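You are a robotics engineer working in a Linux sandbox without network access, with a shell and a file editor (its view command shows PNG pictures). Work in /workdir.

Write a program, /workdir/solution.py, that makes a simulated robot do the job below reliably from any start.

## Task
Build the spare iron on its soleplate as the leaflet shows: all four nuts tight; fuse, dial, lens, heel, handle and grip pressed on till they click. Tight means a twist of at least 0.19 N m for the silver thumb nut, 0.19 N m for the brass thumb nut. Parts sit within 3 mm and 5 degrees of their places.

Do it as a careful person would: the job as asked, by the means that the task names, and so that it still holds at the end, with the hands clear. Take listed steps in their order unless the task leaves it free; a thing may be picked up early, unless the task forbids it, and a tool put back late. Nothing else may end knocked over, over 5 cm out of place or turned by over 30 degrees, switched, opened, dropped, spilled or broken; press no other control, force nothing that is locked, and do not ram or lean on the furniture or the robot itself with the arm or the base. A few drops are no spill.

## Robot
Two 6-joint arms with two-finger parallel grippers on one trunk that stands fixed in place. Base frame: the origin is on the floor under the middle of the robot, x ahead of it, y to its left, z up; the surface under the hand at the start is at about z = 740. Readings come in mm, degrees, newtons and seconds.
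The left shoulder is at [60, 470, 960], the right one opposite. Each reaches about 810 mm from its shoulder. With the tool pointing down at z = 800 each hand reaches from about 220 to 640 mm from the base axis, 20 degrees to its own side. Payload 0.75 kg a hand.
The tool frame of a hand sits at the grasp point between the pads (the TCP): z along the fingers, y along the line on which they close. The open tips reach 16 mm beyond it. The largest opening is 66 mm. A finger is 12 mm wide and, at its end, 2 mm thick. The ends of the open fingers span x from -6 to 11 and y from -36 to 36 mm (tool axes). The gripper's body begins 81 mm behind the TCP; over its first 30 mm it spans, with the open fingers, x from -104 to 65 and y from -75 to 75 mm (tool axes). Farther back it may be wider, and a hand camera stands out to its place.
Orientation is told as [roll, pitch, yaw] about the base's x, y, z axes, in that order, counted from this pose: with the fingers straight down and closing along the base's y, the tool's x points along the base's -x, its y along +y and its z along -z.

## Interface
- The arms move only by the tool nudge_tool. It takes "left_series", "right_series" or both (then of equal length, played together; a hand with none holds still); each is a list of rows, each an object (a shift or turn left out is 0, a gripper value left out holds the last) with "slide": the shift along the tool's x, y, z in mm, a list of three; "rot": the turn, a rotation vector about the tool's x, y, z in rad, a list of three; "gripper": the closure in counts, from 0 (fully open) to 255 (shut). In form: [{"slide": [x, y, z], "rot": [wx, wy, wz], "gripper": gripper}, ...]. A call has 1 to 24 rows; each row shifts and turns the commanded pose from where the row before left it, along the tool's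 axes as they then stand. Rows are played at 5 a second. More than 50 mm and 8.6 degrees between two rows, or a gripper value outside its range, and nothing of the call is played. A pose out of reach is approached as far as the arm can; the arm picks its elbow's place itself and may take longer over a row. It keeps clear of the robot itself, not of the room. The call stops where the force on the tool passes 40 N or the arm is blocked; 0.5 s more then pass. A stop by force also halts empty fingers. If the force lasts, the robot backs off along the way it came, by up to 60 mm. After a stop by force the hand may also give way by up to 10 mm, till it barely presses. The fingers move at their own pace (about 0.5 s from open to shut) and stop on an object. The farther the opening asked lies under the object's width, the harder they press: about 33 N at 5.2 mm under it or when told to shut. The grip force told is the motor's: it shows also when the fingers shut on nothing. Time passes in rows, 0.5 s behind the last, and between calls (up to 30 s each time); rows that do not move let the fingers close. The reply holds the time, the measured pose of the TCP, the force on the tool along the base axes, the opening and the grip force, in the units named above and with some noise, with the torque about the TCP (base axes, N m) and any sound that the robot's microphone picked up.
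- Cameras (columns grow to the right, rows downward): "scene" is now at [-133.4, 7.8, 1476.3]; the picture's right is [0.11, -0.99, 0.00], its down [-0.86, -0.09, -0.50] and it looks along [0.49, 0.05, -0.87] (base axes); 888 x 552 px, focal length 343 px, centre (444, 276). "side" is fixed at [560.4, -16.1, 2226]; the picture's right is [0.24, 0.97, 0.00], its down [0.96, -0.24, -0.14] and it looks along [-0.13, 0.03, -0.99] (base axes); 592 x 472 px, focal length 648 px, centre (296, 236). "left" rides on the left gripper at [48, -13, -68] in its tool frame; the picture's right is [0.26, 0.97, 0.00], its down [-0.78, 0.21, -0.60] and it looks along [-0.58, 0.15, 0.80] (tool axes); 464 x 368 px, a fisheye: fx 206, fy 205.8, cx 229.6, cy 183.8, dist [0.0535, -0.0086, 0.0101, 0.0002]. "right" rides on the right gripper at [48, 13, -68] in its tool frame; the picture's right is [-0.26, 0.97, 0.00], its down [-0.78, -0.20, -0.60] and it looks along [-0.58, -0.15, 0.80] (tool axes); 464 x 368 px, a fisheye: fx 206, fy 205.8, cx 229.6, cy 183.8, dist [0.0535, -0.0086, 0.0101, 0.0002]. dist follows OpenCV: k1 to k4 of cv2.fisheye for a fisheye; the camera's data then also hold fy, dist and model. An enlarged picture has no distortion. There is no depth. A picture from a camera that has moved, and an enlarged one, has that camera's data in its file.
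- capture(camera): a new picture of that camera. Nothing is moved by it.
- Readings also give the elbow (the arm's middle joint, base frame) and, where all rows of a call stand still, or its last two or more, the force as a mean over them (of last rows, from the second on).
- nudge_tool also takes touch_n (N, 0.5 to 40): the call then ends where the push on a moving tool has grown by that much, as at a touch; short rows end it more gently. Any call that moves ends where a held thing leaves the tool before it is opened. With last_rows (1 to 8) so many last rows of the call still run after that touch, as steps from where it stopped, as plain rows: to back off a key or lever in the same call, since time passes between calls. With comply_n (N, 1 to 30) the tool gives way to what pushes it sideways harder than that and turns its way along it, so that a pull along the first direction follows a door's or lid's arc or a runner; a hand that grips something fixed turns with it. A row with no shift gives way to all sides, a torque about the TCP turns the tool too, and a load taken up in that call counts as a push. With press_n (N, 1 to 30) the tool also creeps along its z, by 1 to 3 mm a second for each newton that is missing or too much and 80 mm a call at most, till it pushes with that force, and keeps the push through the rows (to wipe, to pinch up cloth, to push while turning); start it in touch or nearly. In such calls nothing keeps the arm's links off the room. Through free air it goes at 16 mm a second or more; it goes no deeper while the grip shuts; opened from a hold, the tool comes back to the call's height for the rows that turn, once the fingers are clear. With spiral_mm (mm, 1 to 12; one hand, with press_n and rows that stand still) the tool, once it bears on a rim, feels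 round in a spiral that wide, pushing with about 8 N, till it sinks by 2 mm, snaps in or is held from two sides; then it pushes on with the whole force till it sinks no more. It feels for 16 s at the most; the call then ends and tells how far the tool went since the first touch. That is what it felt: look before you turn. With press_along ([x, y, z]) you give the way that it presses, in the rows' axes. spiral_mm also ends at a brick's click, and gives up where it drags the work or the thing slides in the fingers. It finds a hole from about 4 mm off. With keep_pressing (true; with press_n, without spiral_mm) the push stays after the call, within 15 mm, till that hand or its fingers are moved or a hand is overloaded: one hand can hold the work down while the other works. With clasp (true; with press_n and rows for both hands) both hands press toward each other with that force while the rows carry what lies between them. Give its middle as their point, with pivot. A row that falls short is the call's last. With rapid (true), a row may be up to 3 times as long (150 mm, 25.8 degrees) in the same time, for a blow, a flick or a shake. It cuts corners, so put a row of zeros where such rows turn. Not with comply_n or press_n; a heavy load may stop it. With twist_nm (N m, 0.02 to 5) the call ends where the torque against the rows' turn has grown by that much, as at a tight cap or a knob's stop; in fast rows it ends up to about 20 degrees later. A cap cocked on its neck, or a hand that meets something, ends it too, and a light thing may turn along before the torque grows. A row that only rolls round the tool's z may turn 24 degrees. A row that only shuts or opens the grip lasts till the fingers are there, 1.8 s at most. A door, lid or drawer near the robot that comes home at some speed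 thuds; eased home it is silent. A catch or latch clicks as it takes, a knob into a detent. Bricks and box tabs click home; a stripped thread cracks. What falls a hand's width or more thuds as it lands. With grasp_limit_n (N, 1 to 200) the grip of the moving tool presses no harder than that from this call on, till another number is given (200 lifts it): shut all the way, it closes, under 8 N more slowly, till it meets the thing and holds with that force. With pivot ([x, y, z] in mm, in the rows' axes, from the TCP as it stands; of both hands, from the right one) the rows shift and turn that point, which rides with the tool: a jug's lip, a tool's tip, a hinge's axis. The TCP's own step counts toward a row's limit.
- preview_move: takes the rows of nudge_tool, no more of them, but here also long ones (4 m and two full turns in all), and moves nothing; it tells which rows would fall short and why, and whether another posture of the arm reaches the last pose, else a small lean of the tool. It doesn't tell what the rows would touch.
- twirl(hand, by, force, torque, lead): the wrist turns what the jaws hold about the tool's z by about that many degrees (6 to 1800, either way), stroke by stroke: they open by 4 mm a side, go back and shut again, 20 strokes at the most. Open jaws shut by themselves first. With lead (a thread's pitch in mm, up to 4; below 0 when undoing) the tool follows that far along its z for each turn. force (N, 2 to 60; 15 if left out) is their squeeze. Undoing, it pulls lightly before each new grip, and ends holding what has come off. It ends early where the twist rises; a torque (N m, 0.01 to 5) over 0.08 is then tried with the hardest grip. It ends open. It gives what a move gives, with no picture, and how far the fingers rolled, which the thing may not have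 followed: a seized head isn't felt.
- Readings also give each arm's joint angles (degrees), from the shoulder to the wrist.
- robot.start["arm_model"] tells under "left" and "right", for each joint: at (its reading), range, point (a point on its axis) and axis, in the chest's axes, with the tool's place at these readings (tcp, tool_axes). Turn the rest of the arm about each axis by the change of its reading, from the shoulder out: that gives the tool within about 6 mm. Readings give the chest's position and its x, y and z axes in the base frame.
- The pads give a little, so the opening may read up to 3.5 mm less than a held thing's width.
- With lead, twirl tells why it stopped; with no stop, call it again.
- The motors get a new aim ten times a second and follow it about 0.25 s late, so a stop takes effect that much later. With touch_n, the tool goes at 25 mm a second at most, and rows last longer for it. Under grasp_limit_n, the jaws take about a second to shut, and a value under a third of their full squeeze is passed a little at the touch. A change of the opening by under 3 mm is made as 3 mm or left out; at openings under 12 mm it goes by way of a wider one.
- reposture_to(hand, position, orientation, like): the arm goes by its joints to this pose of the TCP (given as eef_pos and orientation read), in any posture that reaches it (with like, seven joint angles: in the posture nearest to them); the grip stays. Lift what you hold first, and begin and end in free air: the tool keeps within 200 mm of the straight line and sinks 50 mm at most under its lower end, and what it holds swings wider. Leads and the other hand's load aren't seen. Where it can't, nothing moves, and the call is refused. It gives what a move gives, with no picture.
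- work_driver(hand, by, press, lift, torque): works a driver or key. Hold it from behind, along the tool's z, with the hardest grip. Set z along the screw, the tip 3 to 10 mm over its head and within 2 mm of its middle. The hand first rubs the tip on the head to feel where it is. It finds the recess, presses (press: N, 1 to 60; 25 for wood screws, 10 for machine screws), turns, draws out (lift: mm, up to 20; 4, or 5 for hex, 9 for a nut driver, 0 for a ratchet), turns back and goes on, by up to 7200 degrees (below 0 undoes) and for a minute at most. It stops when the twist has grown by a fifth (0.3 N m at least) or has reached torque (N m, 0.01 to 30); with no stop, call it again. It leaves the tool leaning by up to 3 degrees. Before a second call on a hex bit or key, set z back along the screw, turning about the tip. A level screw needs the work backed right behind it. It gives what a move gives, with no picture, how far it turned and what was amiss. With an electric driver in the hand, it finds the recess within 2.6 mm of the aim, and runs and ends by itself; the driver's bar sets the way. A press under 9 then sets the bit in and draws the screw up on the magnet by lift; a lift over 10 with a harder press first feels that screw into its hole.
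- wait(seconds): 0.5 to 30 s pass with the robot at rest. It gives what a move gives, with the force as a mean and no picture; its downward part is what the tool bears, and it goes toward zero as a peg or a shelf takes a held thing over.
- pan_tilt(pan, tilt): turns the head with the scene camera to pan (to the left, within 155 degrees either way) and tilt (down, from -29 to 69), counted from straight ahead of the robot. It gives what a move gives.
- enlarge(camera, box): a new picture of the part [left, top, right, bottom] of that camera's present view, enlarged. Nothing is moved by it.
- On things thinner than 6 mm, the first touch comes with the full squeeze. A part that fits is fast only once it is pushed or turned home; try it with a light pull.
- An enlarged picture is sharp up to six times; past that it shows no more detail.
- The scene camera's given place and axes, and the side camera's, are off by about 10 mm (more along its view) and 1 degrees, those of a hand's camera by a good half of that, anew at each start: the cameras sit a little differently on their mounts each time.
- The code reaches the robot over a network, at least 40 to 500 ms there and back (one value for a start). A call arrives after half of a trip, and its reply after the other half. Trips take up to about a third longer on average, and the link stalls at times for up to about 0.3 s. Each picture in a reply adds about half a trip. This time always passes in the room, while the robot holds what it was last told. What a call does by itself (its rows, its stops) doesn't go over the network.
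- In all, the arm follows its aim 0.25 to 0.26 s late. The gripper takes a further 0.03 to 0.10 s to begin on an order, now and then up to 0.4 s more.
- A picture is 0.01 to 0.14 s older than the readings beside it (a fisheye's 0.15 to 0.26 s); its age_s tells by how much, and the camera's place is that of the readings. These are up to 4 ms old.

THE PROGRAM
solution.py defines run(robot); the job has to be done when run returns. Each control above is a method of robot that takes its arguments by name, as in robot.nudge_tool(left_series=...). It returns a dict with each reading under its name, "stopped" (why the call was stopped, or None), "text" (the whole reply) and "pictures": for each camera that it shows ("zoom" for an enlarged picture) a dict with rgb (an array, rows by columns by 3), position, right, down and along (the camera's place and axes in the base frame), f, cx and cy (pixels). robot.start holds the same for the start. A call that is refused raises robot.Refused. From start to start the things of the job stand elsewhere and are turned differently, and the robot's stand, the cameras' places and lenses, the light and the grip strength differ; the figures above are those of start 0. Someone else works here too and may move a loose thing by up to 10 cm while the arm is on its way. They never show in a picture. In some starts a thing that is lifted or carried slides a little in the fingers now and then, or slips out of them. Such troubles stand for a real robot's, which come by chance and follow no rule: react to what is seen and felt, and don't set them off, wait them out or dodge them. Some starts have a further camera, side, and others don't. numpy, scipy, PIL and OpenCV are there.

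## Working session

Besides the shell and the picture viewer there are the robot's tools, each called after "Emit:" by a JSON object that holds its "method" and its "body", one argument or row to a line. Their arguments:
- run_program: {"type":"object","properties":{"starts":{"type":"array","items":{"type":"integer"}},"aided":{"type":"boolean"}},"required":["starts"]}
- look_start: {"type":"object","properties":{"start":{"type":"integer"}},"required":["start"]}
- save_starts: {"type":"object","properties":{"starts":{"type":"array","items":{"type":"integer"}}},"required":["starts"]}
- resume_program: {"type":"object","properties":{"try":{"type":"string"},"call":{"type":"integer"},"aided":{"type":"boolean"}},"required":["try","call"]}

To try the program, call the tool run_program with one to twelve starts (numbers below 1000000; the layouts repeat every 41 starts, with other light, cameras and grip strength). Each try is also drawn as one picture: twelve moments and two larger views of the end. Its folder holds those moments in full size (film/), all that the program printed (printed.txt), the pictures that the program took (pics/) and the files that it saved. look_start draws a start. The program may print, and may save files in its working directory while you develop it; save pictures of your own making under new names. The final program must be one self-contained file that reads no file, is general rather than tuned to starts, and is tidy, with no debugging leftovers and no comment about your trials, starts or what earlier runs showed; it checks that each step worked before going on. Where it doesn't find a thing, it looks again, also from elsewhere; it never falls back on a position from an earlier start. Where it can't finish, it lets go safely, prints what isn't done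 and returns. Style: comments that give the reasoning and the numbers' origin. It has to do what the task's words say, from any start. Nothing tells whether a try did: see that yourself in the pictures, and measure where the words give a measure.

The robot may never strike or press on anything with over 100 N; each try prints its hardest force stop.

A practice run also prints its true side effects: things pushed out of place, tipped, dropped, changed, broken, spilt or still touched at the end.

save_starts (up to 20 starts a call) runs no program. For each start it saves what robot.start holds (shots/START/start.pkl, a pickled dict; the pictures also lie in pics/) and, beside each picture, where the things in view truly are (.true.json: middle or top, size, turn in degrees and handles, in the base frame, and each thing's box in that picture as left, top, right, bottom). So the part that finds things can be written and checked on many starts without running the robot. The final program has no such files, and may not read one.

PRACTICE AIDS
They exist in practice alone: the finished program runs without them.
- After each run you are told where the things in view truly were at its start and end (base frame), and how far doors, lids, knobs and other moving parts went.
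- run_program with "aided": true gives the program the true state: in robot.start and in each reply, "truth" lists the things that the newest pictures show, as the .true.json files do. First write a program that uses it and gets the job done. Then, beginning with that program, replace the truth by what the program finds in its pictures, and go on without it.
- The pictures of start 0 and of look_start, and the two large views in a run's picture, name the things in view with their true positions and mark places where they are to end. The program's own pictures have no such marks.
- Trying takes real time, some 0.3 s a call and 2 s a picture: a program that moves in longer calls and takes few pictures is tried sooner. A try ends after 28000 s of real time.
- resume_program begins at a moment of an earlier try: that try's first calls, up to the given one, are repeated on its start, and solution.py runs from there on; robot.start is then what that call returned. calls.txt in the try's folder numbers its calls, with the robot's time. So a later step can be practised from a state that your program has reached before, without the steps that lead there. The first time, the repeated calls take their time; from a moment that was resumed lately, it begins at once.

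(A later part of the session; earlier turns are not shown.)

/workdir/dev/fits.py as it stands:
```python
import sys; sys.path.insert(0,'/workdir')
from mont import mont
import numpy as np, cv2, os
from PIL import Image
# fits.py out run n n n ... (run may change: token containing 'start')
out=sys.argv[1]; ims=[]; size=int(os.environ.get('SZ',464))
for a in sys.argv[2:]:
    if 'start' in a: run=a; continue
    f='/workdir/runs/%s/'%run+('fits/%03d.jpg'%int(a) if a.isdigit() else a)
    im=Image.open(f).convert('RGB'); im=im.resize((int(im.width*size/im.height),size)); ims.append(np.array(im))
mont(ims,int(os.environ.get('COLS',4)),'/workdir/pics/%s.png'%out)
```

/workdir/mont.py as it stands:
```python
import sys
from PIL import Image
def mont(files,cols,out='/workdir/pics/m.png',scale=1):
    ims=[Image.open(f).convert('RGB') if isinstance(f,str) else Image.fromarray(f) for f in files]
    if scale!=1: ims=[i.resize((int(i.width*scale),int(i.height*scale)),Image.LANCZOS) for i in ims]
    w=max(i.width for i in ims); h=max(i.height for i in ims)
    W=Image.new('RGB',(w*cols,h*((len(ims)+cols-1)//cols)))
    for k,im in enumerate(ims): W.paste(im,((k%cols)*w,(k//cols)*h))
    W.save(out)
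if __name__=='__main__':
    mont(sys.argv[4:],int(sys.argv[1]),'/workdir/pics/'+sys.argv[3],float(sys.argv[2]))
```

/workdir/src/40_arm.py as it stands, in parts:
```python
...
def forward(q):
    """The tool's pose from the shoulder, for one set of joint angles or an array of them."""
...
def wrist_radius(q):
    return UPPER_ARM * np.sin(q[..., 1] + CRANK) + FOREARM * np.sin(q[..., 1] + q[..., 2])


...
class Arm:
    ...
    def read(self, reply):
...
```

```bash
cd /workdir; export OMP_NUM_THREADS=1 OPENBLAS_NUM_THREADS=1; head -c 600 runs/023_start2/calls.txt; cat > dev/lift.py <<'EOF'
exec(open('/workdir/dev/dv.py').read())
import re,glob
def spy(run):
    out={}; n=None
    for l in open(run+'/spy.txt'):
        if l[0]=='#': n=int(l.split()[0][1:]); out[n]=dict(call=l.strip())
        else:
            for k,v in re.findall(r'(\w+_(?:joint angles|force|torque|width)): (\[[^\]]*\]|[\d.]+)',l): out[n][k]=np.array(eval(v))
    return out
def Q(r,side):
    a=r[side+'_joint angles']; return np.radians([a[0],a[1],a[3],a[4],a[5],a[6]])
if __name__=='__main__':
  for run in sorted(glob.glob('/workdir/runs/%s_start*'%sys.argv[1])):
    S=spy(run); res=[]; seen=set()
    for l in open(run+'/notes.txt'):
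        w=l.split()
        if w[3]=='width' and w[4]!='hood' and w[4] not in seen:
            seen.add(w[4]); n=int(w[0][1:]); side={'l':'left','r':'right'}[w[2]]
            if side+'_force' not in S[n+1]: continue
            a,b=Q(S[n],side),Q(S[n+1],side)
            res.append('%s r%.0f %.0f F%.0f'%(w[4][:5],wrist_radius(a),forward(b)[2,3]-forward(a)[2,3],S[n+1][side+'_force'][2]))
    print(run[-7:],'; '.join(res))
EOF
python3 dev/lift.py 023
```

```text
1 2.2 s reposture_to
2 4.0 s reposture_to
3 5.1 s pan_tilt
4 5.2 s capture
5 5.6 s enlarge
6 5.7 s enlarge
7 5.8 s enlarge
8 5.9 s enlarge
9 6.0 s enlarge
10 6.0 s enlarge
11 6.1 s enlarge
12 6.2 s enlarge
13 19.4 s wait
14 19.5 s capture
15 26.9 s nudge_tool
16 27.0 s capture
17 29.6 s nudge_tool
18 29.7 s capture
19 34.1 s nudge_tool
20 34.1 s capture
21 38.4 s nudge_tool
22 38.5 s capture
23 43.9 s nudge_tool
24 44.9 s nudge_tool
25 45.9 s wait
26 46.0 s capture
27 52.0 s nudge_tool
28 52.1 s capture
29 56.6 s nudge_tool
30 56.6 s capture
31 60.3 s nudge_tool
32 60.3 s capture
33 62.6 s nud_start0 skirt r485 27 F-6; brass r271 30 F-8; handl r539 29 F-7
_start1 skirt r530 25 F-7; heel r544 -0 F0; lens r414 31 F-6
start10 eleme r393 29 F-6; insul r479 28 F-6; press r423 22 F-11; silve r397 30 F-6; space r430 30 F-6
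start13 skirt r487 24 F-7; brass r300 30 F-9; heel r545 -1 F-0
_start2 eleme r399 27 F-7; insul r485 28 F-6; press r556 2 F-16; termi r588 31 F-6; therm r477 25 F-6; space r503 29 F-6
start24 skirt r524 24 F-7; lens r543 28 F-6
_start3 eleme r338 27 F-8; insul r425 27 F-7; press r525 20 F-10; therm r549 25 F-6; skirt r487 27 F-6; dial r494 28 F-6
start30 termi r572 26 F-6; fuse r561 28 F-6; skirt r528 28 F-7
_start8 termi r564 27 F-5; fuse r520 28 F-6; skirt r481 28 F-6; heel r537 60 F-6
_start9 termi r526 27 F-5; fuse r560 27 F-6; skirt r525 27 F-6; handl r325 31 F-7
```

```bash
cd /workdir; python3 dev/fits.py u1 023_start2 11 12 13 pics/142_left.png 023_start24 9 10 pics/$(ls runs/023_start24/pics | grep "_left.png" | sed -n 12p) 12
```

```text
(no output)
```

View /workdir/pics/u1.png

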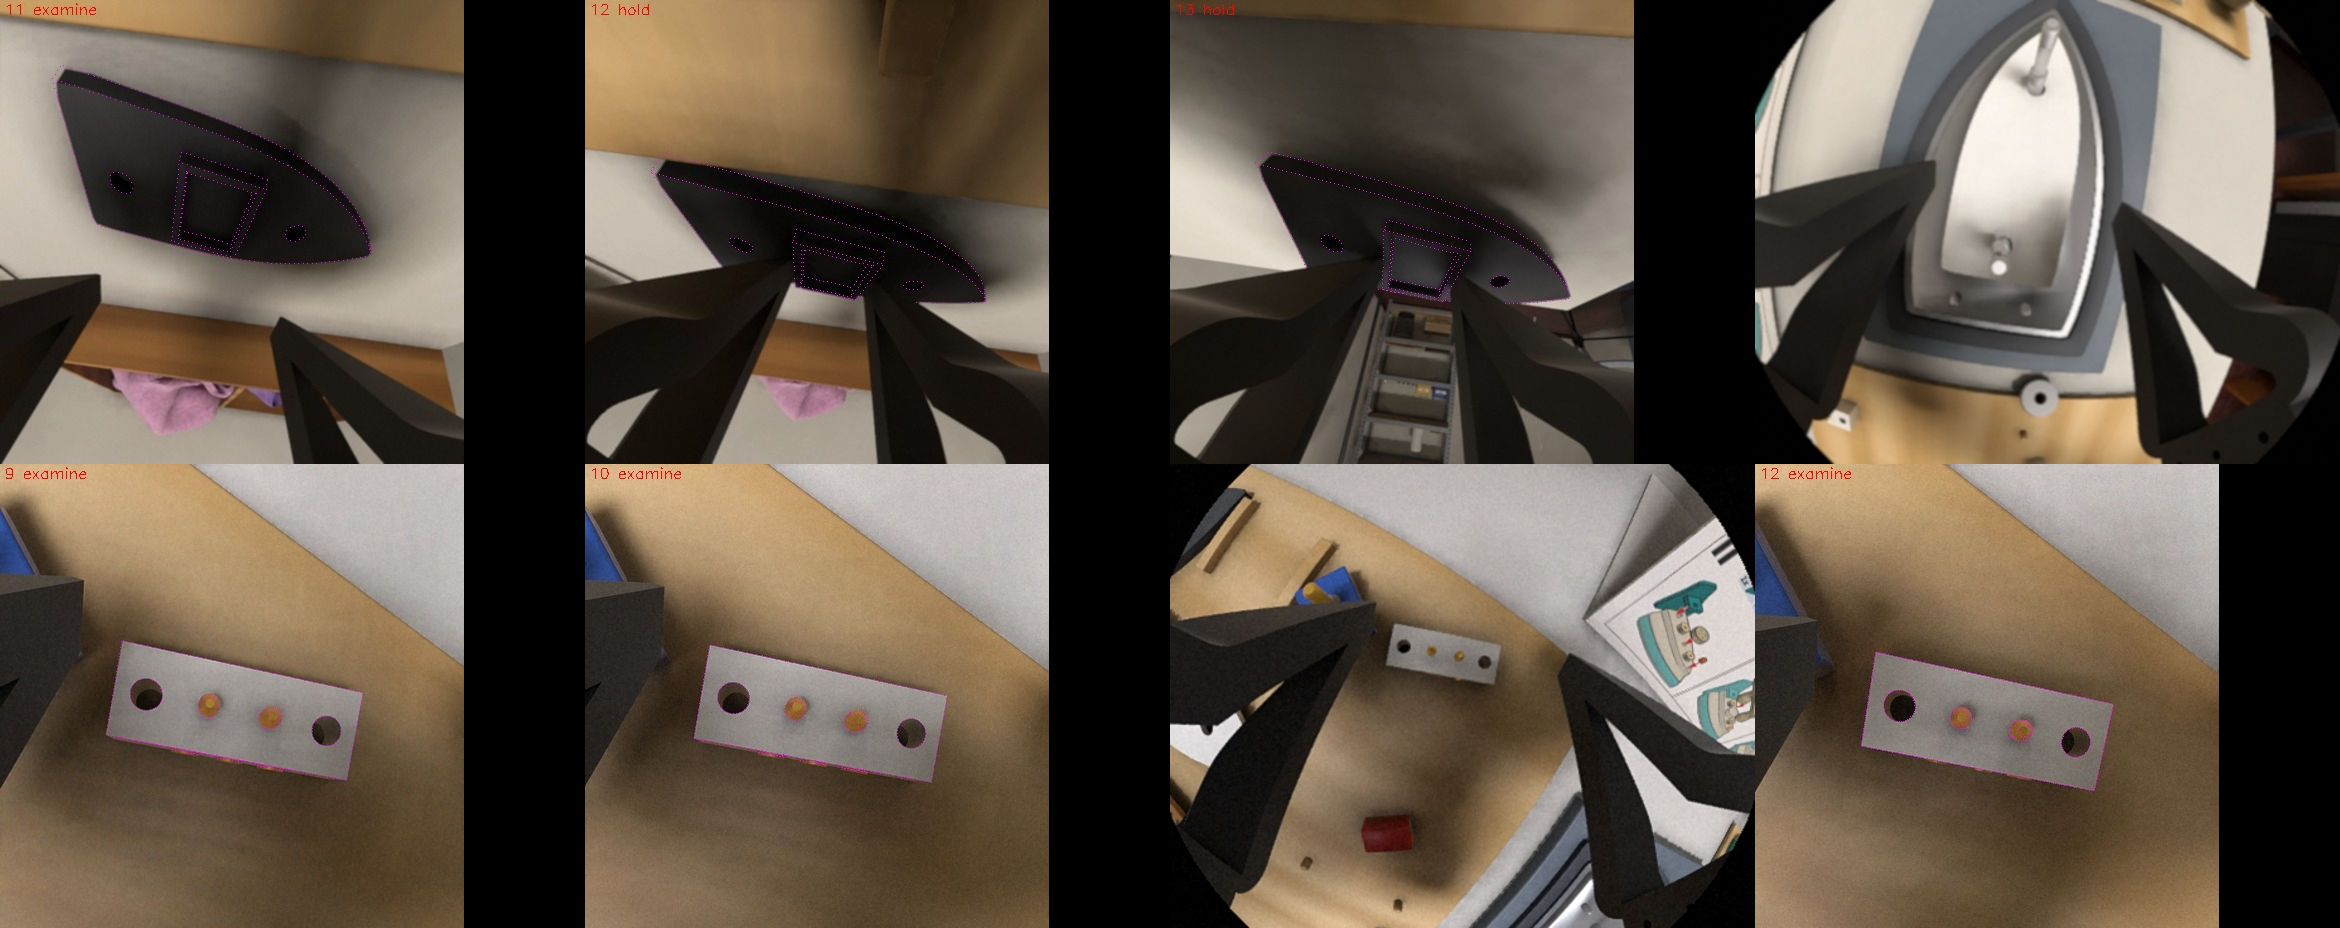

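```bash
cd /workdir; f(){ cut -c1-${4:-140} runs/023_start$1/notes.txt | sed -n "/STEP $2/,\$p" | head -$3; echo; }; f 1 heel 14; f 13 heel 10;  f 8 heel 22; f 1 lens 16;  f 24 lens 30; f 30 skirt 24; f 10 silver 40
```

```text
#252 t0 - STEP heel 
#252 t0 - route heel 9.0 1 86 [  60.6 -168.3    9.2]
#256 t358 r examine heel [17] sup 0.64 n394 step [ 0.8  1.5 -0.7] [-0.  -0.1  0.3]
#269 t371 r grasp heel -0.1 [-0.3  0.4 -0.1] 66.0 [ 26.3  53.1  51.8 -22.8  86.1 119.2]
#271 t373 r TROUBLE heel the part slipped out of the fingers
#273 t0 - found heel [411.7  90.7  65.1] [0. 0. 1.] 0.7
#273 t0 - route heel 9.0 1 86 [  60.6 -168.3    9.2]
#277 t389 r nobench  
#277 t389 r examine heel [18] sup 0.62 n386 step [ 4.   9.4 -7.2] [-0.2 -0.4  0.5]
#277 t389 r route heel 9.0 1 86 [  60.6 -168.3    9.2]
#281 t398 r examine heel [19] sup 0.59 n404 step [-0.3  0.4 -3.9] [-1.   4.7 -0.1]
#291 t409 r grasp heel -0.4 [-0.7 -0.4 -0.4] 66.0 [ 24.5  47.3  62.1 -21.8  74.5 104.9]
#292 t411 r width heel 56.4 49.7
#293 t412 r TROUBLE heel the fingers did not shut on the heel

#548 t756 l STEP heel 
#548 t756 l route heel 9.0 1 86 [ -86.6 -165.     9.2]
#553 t771 r examine heel [66] sup 0.70 n402 step [0.2 1.4 0.1] [-0.2 -0.5  0.5]
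#565 t782 r grasp heel -0.9 [-0.6  0.1 -0.9] 66.0 [ 20.1  47.7  61.9 -19.4  79.5 115.8]
#566 t784 r width heel 0.0 49.7
#567 t785 r TROUBLE heel the fingers did not shut on the heel
#570 t0 - found heel [418.2 133.3  56.2] [ 0. -0.  1.] 0.7
#570 t0 - route heel 9.5 1 83 [ -86.6 -165.     9.2]
#574 t803 r nobench  
#574 t803 r examine heel [67] sup 0.62 n515 step [ 2.1 -0.3 -0.8] [-0.1  0.2  0.1]

#606 t0 - STEP heel 
#606 t0 - route heel 0.7 1 6 False
#610 t677 r examine heel [41] sup 0.55 n510 step [ 0.5  1.6 -1.4] [-0.6 -0.6  0.7]
#621 t688 r grasp heel -0.4 [ 0.6  1.3 -0.4] 58.0 [-13.1  49.5  66.7  31.6  78.2  65.1]
#622 t689 r width heel 35.4 36
#624 t691 r hold heel [42] sup 0.47 n275 step [ 1.3 -0.3  1.2] [-0.1  0.3  0.4]
#628 t697 r hold heel [43] sup 0.49 n546 step [ 0.   0.  -0.5] [-0.2  0.   0. ]
#633 t701 r hold heel [44] sup 0.53 n551 step [ 0.1  0.  -0.4] [ 0.  -0.5 -0.1]
#633 t701 r guide heel [45] sup 0.00 n1 step [0. 0. 0.] [0. 0. 0.]
#641 t712 r entry heel 6.2 9.0 [0.6 0.5 6.2] 0.0
#644 t715 r seat heel -1.0 0.0 [ 0.4  1.2 -1. ]
#645 t716 r push  12 [ 3.  -3.3 -9.7] [-0.8  2.2  2.9] None False
#646 t717 r push  18 [  4.1  -5.2 -22.2] [-0.4  2.4  1.8] None False
#651 t720 r examine heel [46] sup 0.19 n523 step [ 3.   1.2 -3.9] [-0.2 10.2 -0.7]
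#655 t727 r examine heel [47] sup 0.18 n505 step [ 1.  -3.9 -6.6] [0.9 0.3 0.8]
#659 t731 r examine heel [48] sup 0.03 n522 step [-0.3 -0.2  0.1] [0.  0.2 0. ]
#663 t736 r examine heel [49] sup 0.07 n482 step [-1.   0.7  2. ] [-0.3  0.9 -1.4]
#667 t740 r examine heel [50] sup 0.06 n523 step [ 0.4 -0.6 -1.3] [ 0.5 -0.5 -0.4]
#667 t740 r TROUBLE heel the heel is not on its place
#670 t0 - found heel [103.  -65.2  32.4] [1. 0. 0.] 0.6
#670 t0 - route heel 5.0 1 0 [ 521.  -110.    26.6]
#674 t753 r examine heel [51] sup 0.70 n581 step [-0.1  0.2  0.9] [-0.2  0.4 -0.2]

#427 t0 - STEP lens 
#427 t0 - route lens 0.2 1 10 False
#431 t655 r nobench  
#431 t655 r examine lens [35] sup 0.00 n146 step [-0.2  0.3 -0. ] [-0. -0. -0.]
#431 t655 r trial lens [36] sup 0.01 n111 step [-0.2  0.1  0. ] [-0.3  0.1  0. ]
#435 t660 r nobench  
#435 t660 r examine lens [37] sup 0.01 n167 step [-0.2 -0.1 -0. ] [-0.  0. -0.]
#435 t660 r trial lens [38] sup 0.06 n115 step [0.2 0.5 0. ] [ 0.1 -0.6  0.3]
#439 t666 r nobench  
#439 t666 r examine lens [39] sup 0.01 n170 step [-0.  -0.9  0. ] [-0. -0.  0.]
#439 t666 r trial lens [40] sup 0.04 n128 step [-0.1 -0.   0. ] [-0.1 -0.1 -0.5]
#443 t671 r nobench  
#443 t671 r examine lens [41] sup 0.01 n163 step [ 0.2 -0.2 -0. ] [-0. -0. -0.]
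#443 t671 r trial lens [42] sup 0.08 n116 step [0.1 0.9 0. ] [-0.  -0.   0.1]
#443 t671 r TROUBLE lens the lens is not where it was
#445 t0 - found lens [420.7 -74.4  14.7] [0.  0.1 1. ] 0.8

#298 t0 - STEP lens 
#298 t0 - route lens 5.2 1 44 [ 333.5 -110.    14.7]
#302 t514 r examine lens [28] sup 0.68 n168 step [ 0.1  0.2 -0.6] [-0.6 -0.7  6.5]
#311 t526 r grasp lens 0.0 [-0.1  0.3  0. ] 36.0 [-2.1 52.5 64.5 -4.2 63.5 97.7]
#312 t527 r width lens 12.6 14
#314 t529 r hold lens [29] sup 0.70 n93 step [-0.7  0.   0.8] [ 0.6  4.5 -0.4]
#319 t538 r hold lens [30] sup 0.80 n144 step [ 0.3 -0.   0.3] [-0.2 -1.4 -0.5]
#330 t552 r route lens 1.2 1 2 False
#334 t556 r examine lens [31] sup 0.85 n168 step [-1.2  0.  -0.3] [ 0.  -0.2  0.5]
#340 t565 r grasp lens 0.3 [0.2 1.  0.3] 36.0 [  -3.5   33.5  116.5   60.3   52.2 -138.9]
#341 t566 r width lens 12.6 14
#343 t568 r hold lens [32] sup 0.86 n76 step [ 0.8  0.  -0.5] [-0.   1.3  0.1]
#347 t574 r hold lens [33] sup 0.77 n132 step [-0.1  0.2 -0.4] [-1.8 -0.4  0.1]
#347 t574 r guide lens [34] sup 0.72 n117 step [0.2 0.2 0.1] [ 0.  0. -0.]
#355 t588 r entry lens 4.0 6.5 [ 0.2 -0.1  4. ] 0.0
#357 t591 r seat lens 0.0 0.0 [-0.  -0.2  0. ]
#358 t592 r push  12 [ 1.  -5.8 -8.6] [-0.7 -1.1  3. ] None False
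#359 t593 r push  18 [  1.3  -8.3 -21.4] [ 0.9 -2.1  4.1] None False
#364 t597 r examine lens [35] sup 0.06 n158 step [0.6 2.7 2.5] [-0.2  0.1  0. ]
#368 t604 r examine lens [36] sup 0.01 n169 step [-0.6 -0.2  1.2] [-0. -0.  0.]
#372 t610 r examine lens [37] sup 0.02 n169 step [-0.3  0.1  0.2] [0.  0.1 0. ]
#376 t614 r examine lens [38] sup 0.04 n171 step [ 1.  -0.7  0.5] [-0.1 -0.2  0.1]
#380 t620 r examine lens [39] sup 0.02 n169 step [-0.6 -0.7 -0.6] [-0.1  0.1 -0. ]
#380 t620 r TROUBLE lens the lens is not on its place
#382 t0 - found lens [346.4 -97.4  14.7] [-1.  0. -0.] 0.7
#382 t0 - route lens 2.0 1 0 False
#387 t635 r examine lens [40] sup 0.84 n169 step [ 0.  -1.2 -0.4] [ 0.4 -0.  -1.2]
#395 t645 r grasp lens 0.0 [-0.2  0.8  0. ] 36.0 [  10.    47.2   80.9   13.1   85.3 -165.8]
#396 t646 r width lens 12.6 14
#398 t648 r hold lens [41] sup 0.92 n74 step [ 0.1  1.  -0.7] [-2.   0.4  0.8]

#442 t485 l STEP skirt 
#442 t485 l route skirt 3.2 1 40 [   0.6 -165.     0. ]
#447 t496 r examine skirt [32] sup 0.77 n523 step [1.3 0.4 0.3] [-0.8  1.   0.3]
#460 t510 r grasp skirt 0.1 [-0.2 -0.7  0.1] 9.2 [ 27.2  49.3  70.2  23.8  58.2 100.3]
#461 t510 r width skirt 4.9 5.2
#463 t512 r hold skirt [33] sup 0.75 n231 step [ 1.7 -0.9 -0.1] [ 0.5 -0.2 -0.5]
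#467 t517 r hold skirt [34] sup 0.71 n432 step [ 0.1 -0.7  0.3] [ 0.8 -0.2 -0.5]
#474 t525 r route skirt 0.0 0 44 False
#480 t537 l examine skirt [35] sup 0.65 n546 step [ 1.1  0.5 -0.4] [-0.6  1.3  0.6]
#499 t556 l grasp skirt 0.1 [2.  2.1 0.1] 27.2 [-60.5  33.4 101.8   0.2  45.8  25.6]
#500 t557 l width skirt 5.2 5.2
#502 t558 l hold skirt [36] sup 0.59 n248 step [-0.5 -1.1  0.6] [0.4 0.  0.1]
#506 t562 l hold skirt [37] sup 0.59 n458 step [-0.  -0.5 -0.3] [ 0.5  0.  -0.5]
#511 t567 l hold skirt [38] sup 0.60 n458 step [0.4 0.  0.6] [-0.7  0.   0.1]
#511 t567 l guide skirt [39] sup 0.56 n218 step [-0.  -0.6  0.2] [-0.  0.  0.]
#527 t582 l entry skirt 1.7 6.0 [-0.3 -0.1  1.7] 0.0
#529 t584 l seat skirt 1.8 0.0 [0.1 0.4 1.8]
#534 t588 l examine skirt [40] sup 0.66 n470 step [ 0.8 -0.4  2. ] [-0.1  1.   0.2]
#534 t588 l check skirt 1.1 4.1 1.1 True
#538 t593 l examine skirt [41] sup 0.69 n487 step [-3.6 -0.2 -0.2] [ 1.9 -1.  -0. ]
#538 t593 l check skirt 2.8 3.8 1.9 True
#542 t598 l examine skirt [42] sup 0.79 n502 step [-1.5 -0.1  0.3] [-0.  -1.5 -1.3]
#542 t598 l check skirt 4.3 4.1 2.6 True
#542 t598 l route skirt 0.0 0 45 False

#158 t185 l STEP silver nut 
#158 t185 l route silver nut 0.2 0 10 False
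#162 t191 l examine silver nut [16] sup 0.64 n399 step [ 0.6  0.4 -1.6] [-2.8 -5.9 -2.4]
#172 t200 l grasp silver nut 0.3 [1.2 0.6 0.3] 46.7 [-54.8  30.6 109.5  19.7  31.6 -79.2]
#173 t202 l width silver nut 24.0 24.7
#175 t204 l hold silver nut [17] sup 0.56 n287 step [-0.4  0.8 -1.3] [0.2 0.1 0.3]
#180 t215 l hold silver nut [18] sup 0.58 n431 step [-0.1 -0.1 -0. ] [-0.7  0.7  0.5]
#180 t215 l guide silver nut [19] sup 0.67 n387 step [-0.8 -0.6  0.3] [-0.   0.1  0.1]
#189 t223 l entry silver nut 37.3 42.4 [ 0.4 -0.7 37.3] 0.0
#197 t230 l seat silver nut 8.3 0.0 [1.7 0.6 8.3]
#204 t236 l examine silver nut [20] sup 0.71 n340 step [-0.3  1.2  1.1] [-0.2 -0.2  0.3]
#204 t236 l check silver nut 0.6 7.0 0.2 False
#204 t236 l arc silver nut left 95 27.0
#231 t306 l examine silver nut [21] sup 0.73 n402 step [-0.  -0.3  1.1] [-0.4  0.5 -0.3]
#231 t306 l screwed silver nut 2.1 0 5.4 1.5
#250 t364 l examine silver nut [22] sup 0.75 n398 step [-0.2 -0.1 -0. ] [-0.4  0.2 -0. ]
#250 t364 l screwed silver nut 2.1 0 2.8 2.7
#269 t427 l examine silver nut [23] sup 0.74 n392 step [ 0.3 -0.3 -0. ] [-0.3  0.2 -0.3]
#269 t427 l screwed silver nut 2.1 0 0.1 2.7
#273 t436 l stop  stopped in row 4 (left hand): the torque grew by the amount asked; the comm 5 0.0 3.0 22.3 False
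#276 t442 l stop  stopped in row 7 (left hand): the torque grew by the amount asked; the comm 40 0.0 -2.0 22.3 False
#280 t444 l examine silver nut [24] sup 0.71 n401 step [ 0.  -0.2  0.8] [ 0.   0.7 -0.4]
#280 t444 l screwed silver nut 0.4 2 0.8 -0.7
#284 t448 l examine silver nut [25] sup 0.71 n382 step [-0.1 -0.1 -0.6] [ 0.3 -0.4 -0.2]
#284 t448 l check silver nut 0.3 0.2 0.4 True
#284 t448 l STEP spacer 
#284 t448 l route spacer 0.2 0 11 False
#288 t453 l examine spacer [26] sup 0.67 n363 step [ 0.3 -0.3  0.4] [0.  0.5 0.3]
#295 t460 l grasp spacer 0.1 [0.5 0.2 0.1] 38.0 [ -48.    35.   101.    26.6   55.9 -135.4]
#296 t461 l width spacer 14.1 16
#298 t463 l hold spacer [27] sup 0.73 n216 step [ 0.8 -0.2  1. ] [-0.4  0.1 -0. ]
#302 t468 l hold spacer [28] sup 0.70 n327 step [-0.1 -0.3 -0.1] [-0.7  0.1 -0.1]
#302 t468 l guide spacer [29] sup 0.61 n456 step [-0.1 -0.6  0.4] [ 0.1  0.1 -0.1]
#309 t475 l entry spacer 24.4 31.4 [-0.6  0.3 24.4] 0.0
#313 t478 l seat spacer -0.0 0.0 [ 0.1  0.5 -0. ]
#318 t482 l examine spacer [30] sup 0.64 n314 step [ 0.5 -0.4  0.2] [ 0.6 -0.3 -0.1]
#318 t482 l check spacer 0.7 0.6 0.6 True
```

```bash
cd /workdir; python3 dev/fits.py u2 023_start1 17 18 19 023_start13 66 67 023_start8 41 42 44; sed -n '/^#266 /,/^#272 /p' runs/023_start1/spy.txt | cut -c1-900 | sed 's/left_[^|]*|//g; s/left joints allow[^|]*|//; s/right joints allow[^|]*|//'
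```

```text
#266 nudge_tool {'right_series': 1}
   clock: 367.8 |      right_force: [4.1, 2.7, 3.2] | right_torque: [-0.14, 0.26, -0.12] | right_width: 66.0 | right_finger_force: 0.0 | right_joint angles: [26.3, 52.5, 0.0, 50.9, -22.8, 87.2, 118.9] | right joints allow a turn about the tool's z of: [50.0, -290.0]
#267 nudge_tool {'right_series': 1}
   clock: 368.7 |      right_force: [1.2, 1.6, 2.7] | right_torque: [-0.19, 0.16, -0.04] | right_width: 66.0 | right_finger_force: 0.0 | right_joint angles: [26.3, 52.7, 0.0, 50.9, -22.8, 86.9, 118.9] | right joints allow a turn about the tool's z of: [50.0, -290.0]
#268 nudge_tool {'right_series': 1}
   clock: 369.6 |      right_force: [4.7, 1.4, 3.8] | right_torque: [-0.1, 0.23, -0.08] | right_width: 66.0 | right_finger_force: 0.0 | right_joint angles: [26.3, 52.7, 0.0, 51.6, -22.8, 86.3, 119.2] | right joints allow a turn about the tool's z of: [50.0, -290.0]
#269 nudge_tool {'right_series': 1}
   clock: 370.6 |      right_force: [-0.2, -0.2, 2.9] | right_torque: [-0.11, 0.22, -0.06] | right_width: 66.0 | right_finger_force: 0.0 | right_joint angles: [26.3, 53.2, 0.0, 51.7, -22.8, 86.1, 119.2] | right joints allow a turn about the tool's z of: [50.0, -290.0]
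#270 nudge_tool {'right_series': 2}
   clock: 372.2 |      right_force: [0.8, 0.6, 0.6] | right_torque: [0.01, 0.17, -0.04] | right_width: 0.0 | right_finger_force: 26.0 | right_joint angles: [27.1, 52.1, 0.0, 51.3, -21.9, 86.3, 118.9] |  stopped in row 2 (right hand): the held thing left the tool; the commanded pose is now the measured one
#271 reposture_to {'hand': 'right', 'position': [574.0731920676781, -290.15650552132246, 861.6232030603779], 'orientation': [3.45715170333698, -22.80227291660522, -89.65446471556398], 'like': [27.1, 52.1, 0.0, 51.3, -21.9, 86.3, 118.9]}
   clock: 373.3 |      right_force: [-12.1, -7.1, -1.9] | right_torque: [0.09, -0.3, 0.12] | right_width: 0.0 | right_finger_force: 26.0 | right_joint angles: [27.0, 52.1, 0.0, 51.0, -21.7, 86.5, 118.9]
#272 nudge_tool {'right_series': 15}
```

View /workdir/pics/u2.png

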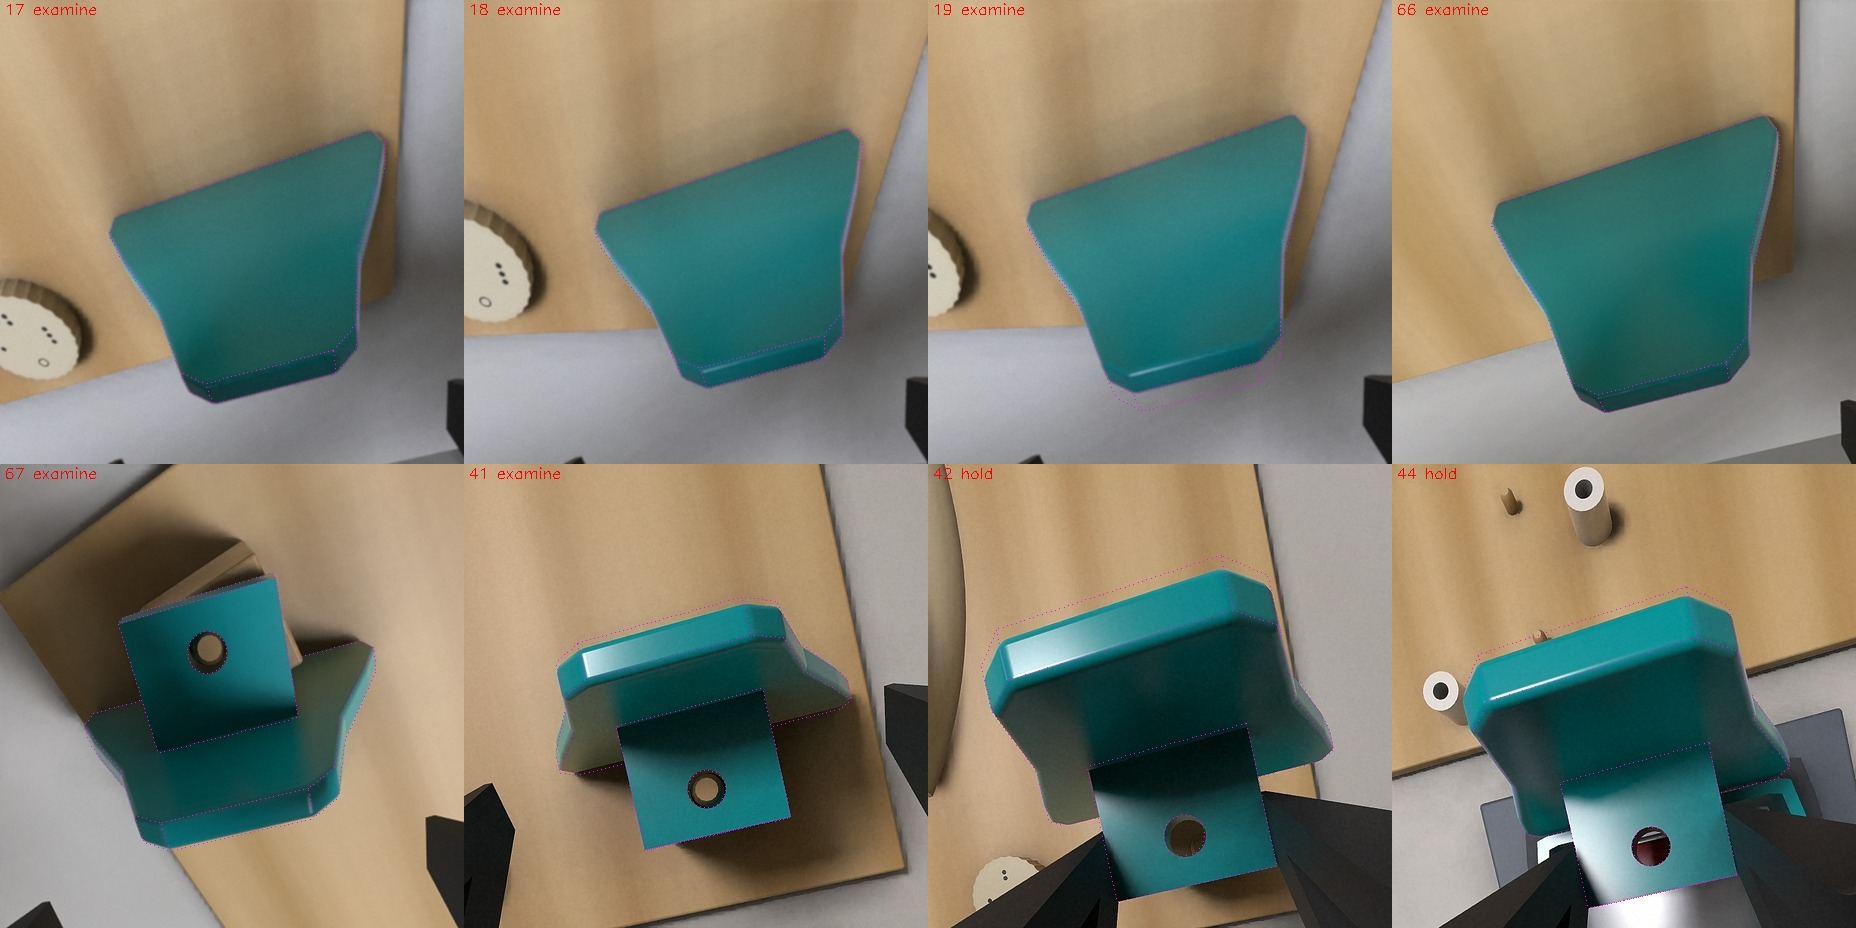

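```bash
cd /workdir; for d in runs/023_start*; do grep -o "finger_force: [0-9.]*" $d/spy.txt | awk '{if($2>25){s+=$2;n++}} END{printf "%.1f ", s/n}'; done; echo; grep -n "^def \|^class \|    def " src/30_vision.py src/20_models.py src/10_geom.py | cut -c1-170; sed -n '/^class Fit/,$p' src/30_vision.py
```

```text
30.7 32.4 30.0 32.9 31.0 33.0 30.2 30.7 31.0 33.0 
src/30_vision.py:7:def chroma(colours):
src/30_vision.py:12:def white_balance(rgb):
src/30_vision.py:23:def likeness(colours, paint):
src/30_vision.py:33:class View:
src/30_vision.py:36:    def __init__(self, picture, gains=None):
src/30_vision.py:48:    def smooth(self):
src/30_vision.py:51:    def pixels(self, P):
src/30_vision.py:61:    def project(self, points):
src/30_vision.py:64:    def rays(self, pixels):
src/30_vision.py:76:    def on_level(self, pixels, z):
src/30_vision.py:81:    def inside(self, pixels, margin=3):
src/30_vision.py:87:    def colours(self, pixels):
src/30_vision.py:92:    def edge_map(self, blur, stride):
src/30_vision.py:103:def thin_edges(colours):
src/30_vision.py:116:def edge_worth(slope, brightness):
src/30_vision.py:122:def hidden(P, triangles, slack):
src/30_vision.py:141:def screened(view, P, screens):
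src/30_vision.py:154:class Edges:
src/30_vision.py:160:    def __init__(self, view, shape, T, screens=(), count=300):
src/30_vision.py:194:    def __len__(self):
src/30_vision.py:197:    def scan(self, reach):
src/30_vision.py:221:    def match(self, T, width):
src/30_vision.py:229:    def slopes(self, T, about, normals=None):
src/30_vision.py:236:    def best_shifts(self, reach, blur=1.5, stride=1, keep=1):
src/30_vision.py:258:def nudged(T, step, about):
src/30_vision.py:262:def doubt(shifts, turns, axes=None):
src/30_vision.py:269:class Fit:
src/30_vision.py:273:    def __init__(self, T, support=0.0, count=0, step=np.zeros(6), information=np.zeros((6, 6)), surprise=0.0):
src/30_vision.py:281:def fit(views, shape, T, covariance, screens=(), reaches=(8, 4, 3), count=300, prior=None):
src/30_vision.py:287:    def off_prior():
src/30_vision.py:308:def locate(views, shape, T, covariance, screens=(), tries=6, enough=0.55, count=300):
src/20_models.py:55:def finger(way):
src/20_models.py:57:    def span(inner, outer):
src/20_models.py:69:def fingers(width):
src/10_geom.py:22:def unit(v):
src/10_geom.py:27:def pose(rotation=None, at=(0, 0, 0)):
src/10_geom.py:35:def shift(x, y=None, z=None):
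src/10_geom.py:39:def rotation_of(vector):
src/10_geom.py:43:def vector_of(rotation):
src/10_geom.py:47:def turn(vector, about=(0, 0, 0)):
src/10_geom.py:53:def rot_x(a):
src/10_geom.py:57:def rot_y(a):
src/10_geom.py:61:def rot_z(a):
src/10_geom.py:65:def inv(T):
src/10_geom.py:69:def apply(T, points):
src/10_geom.py:73:def six(T):
src/10_geom.py:78:def from_six(x):
src/10_geom.py:82:def lever(offset):
src/10_geom.py:89:def angle_between(a, b):
src/10_geom.py:93:def wrap(a):
src/10_geom.py:97:def blend(A, B, t):
src/10_geom.py:102:class Shape:
src/10_geom.py:105:    def __init__(self, triangles, ends, normals, sharp, paints=None):
src/10_geom.py:113:    def __add__(self, other):
src/10_geom.py:117:    def moved(self, T):
src/10_geom.py:120:    def cloud(self, spacing):
src/10_geom.py:133:    def painted(self, paint):
src/10_geom.py:137:def loft(*rings, tube=False, crease=35):
src/10_geom.py:159:def ring(outline, z):
src/10_geom.py:164:def circle(r, x=0.0, y=0.0, n=24):
src/10_geom.py:170:def rectangle(x0, x1, y0, y1):
src/10_geom.py:174:def mirrored(half):
src/10_geom.py:179:def hull(rear, tip, half_widths, n=15):
src/10_geom.py:187:def prism(outline, z0, z1):
src/10_geom.py:191:def box(x0, x1, y0, y1, z0, z1):
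src/10_geom.py:195:def lathe(profile, x=0.0, y=0.0, n=24, **kind):
src/10_geom.py:200:def peg(r, z0, z1, x=0.0, y=0.0, chamfer=0.9):
src/10_geom.py:204:def mark(outline, z, facing=1):
src/10_geom.py:211:def rims(r, z, *places, facing=1):
class Fit:
    """A fitted pose T, with the share of the model's edges that the picture bears out, the number of points looked at,
    the step from the prior pose and the information that the picture gave (shift of the shape's middle, turn)."""

    def __init__(self, T, support=0.0, count=0, step=np.zeros(6), information=np.zeros((6, 6)), surprise=0.0):
        self.T, self.support, self.count = T, support, count
        self.step, self.information, self.surprise = step, information, surprise
        self.evidence = 0.0  # from the part's spots, if they were looked for
        # Each point that is borne out speaks for the pose, each one that is not against it.
        self.merit = (support - 0.2) * min(count, 400) ** 0.5 - 0.04 * surprise


def fit(views, shape, T, covariance, screens=(), reaches=(8, 4, 3), count=300, prior=None):
    """Moves a shape till its edges lie on those of the pictures. The covariance (about the shape's middle) says how
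    far it is likely to be from the prior pose, which is the first guess unless given."""
    prior = T if prior is None else prior
    stiffness = np.linalg.inv(covariance)

    def off_prior():
        return np.concatenate([apply(T, shape.middle) - apply(prior, shape.middle), vector_of(T @ inv(prior))])

    for reach in reaches:
        looks = [edges.scan(reach) for edges in (Edges(view, shape, T, screens, count) for view in views) if len(edges)]
        if not looks:
            return Fit(T)
        slopes = [edges.slopes(T, apply(T, shape.middle)) for edges in looks]
        for width in np.geomspace(reach * 0.8, max(reach * 0.3, 1.0), 4):
            H, b = np.zeros((6, 6)), np.zeros(6)
            for edges, J in zip(looks, slopes):
                gap, weight = edges.match(T, width)
                weight = weight * 0.25 / max(width / 2, 1) ** 2  # neighbours share their errors: four count as one
                H += J.T @ (J * weight[:, None])
                b += J.T @ (gap * weight)
            T = nudged(T, np.linalg.solve(H + stiffness, b - stiffness @ off_prior()), apply(T, shape.middle))
    weights = np.concatenate([edges.match(T, 2.5)[1] for edges in looks])
    step = off_prior()
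    return Fit(T, float(weights.mean()), len(weights), step, H, float(step @ stiffness @ step))


def locate(views, shape, T, covariance, screens=(), tries=6, enough=0.55, count=300):
    """Like fit, for a pose too uncertain to be fitted at once: the outline is first slid over the first picture, from
    the prior pose and then from poses drawn from its covariance, till one fit is good enough."""
    view, middle, draws = views[0], apply(T, shape.middle), np.random.default_rng(0)
    best = fit(views, shape, T, covariance, screens, count=count)
    for attempt in range(tries):
        if best.support >= enough and best.surprise < 20:
            break
        guess = nudged(T, draws.multivariate_normal(np.zeros(6), covariance), middle) if attempt else T
        edges = Edges(view, shape, guess, screens, count)
        if len(edges) < 12:
            continue
        about = apply(guess, shape.middle)
        J = np.array([edges.slopes(guess, about, axis).mean(0) for axis in np.eye(2)])
        spread = J @ covariance @ J.T
        reach = min(3.5 * math.sqrt(np.trace(spread)) + 3, 160)
        for _, slid in edges.best_shifts(reach, *((3.0, 2) if reach > 30 else (1.5, 1)), keep=2):
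            start = nudged(guess, covariance @ J.T @ np.linalg.solve(spread + 0.01 * np.eye(2), slid), about)
            found = fit(views, shape, start, covariance, screens, (12, 7, 4, 3), count, prior=T)
            best = max(best, found, key=lambda candidate: candidate.merit)
    return best
```

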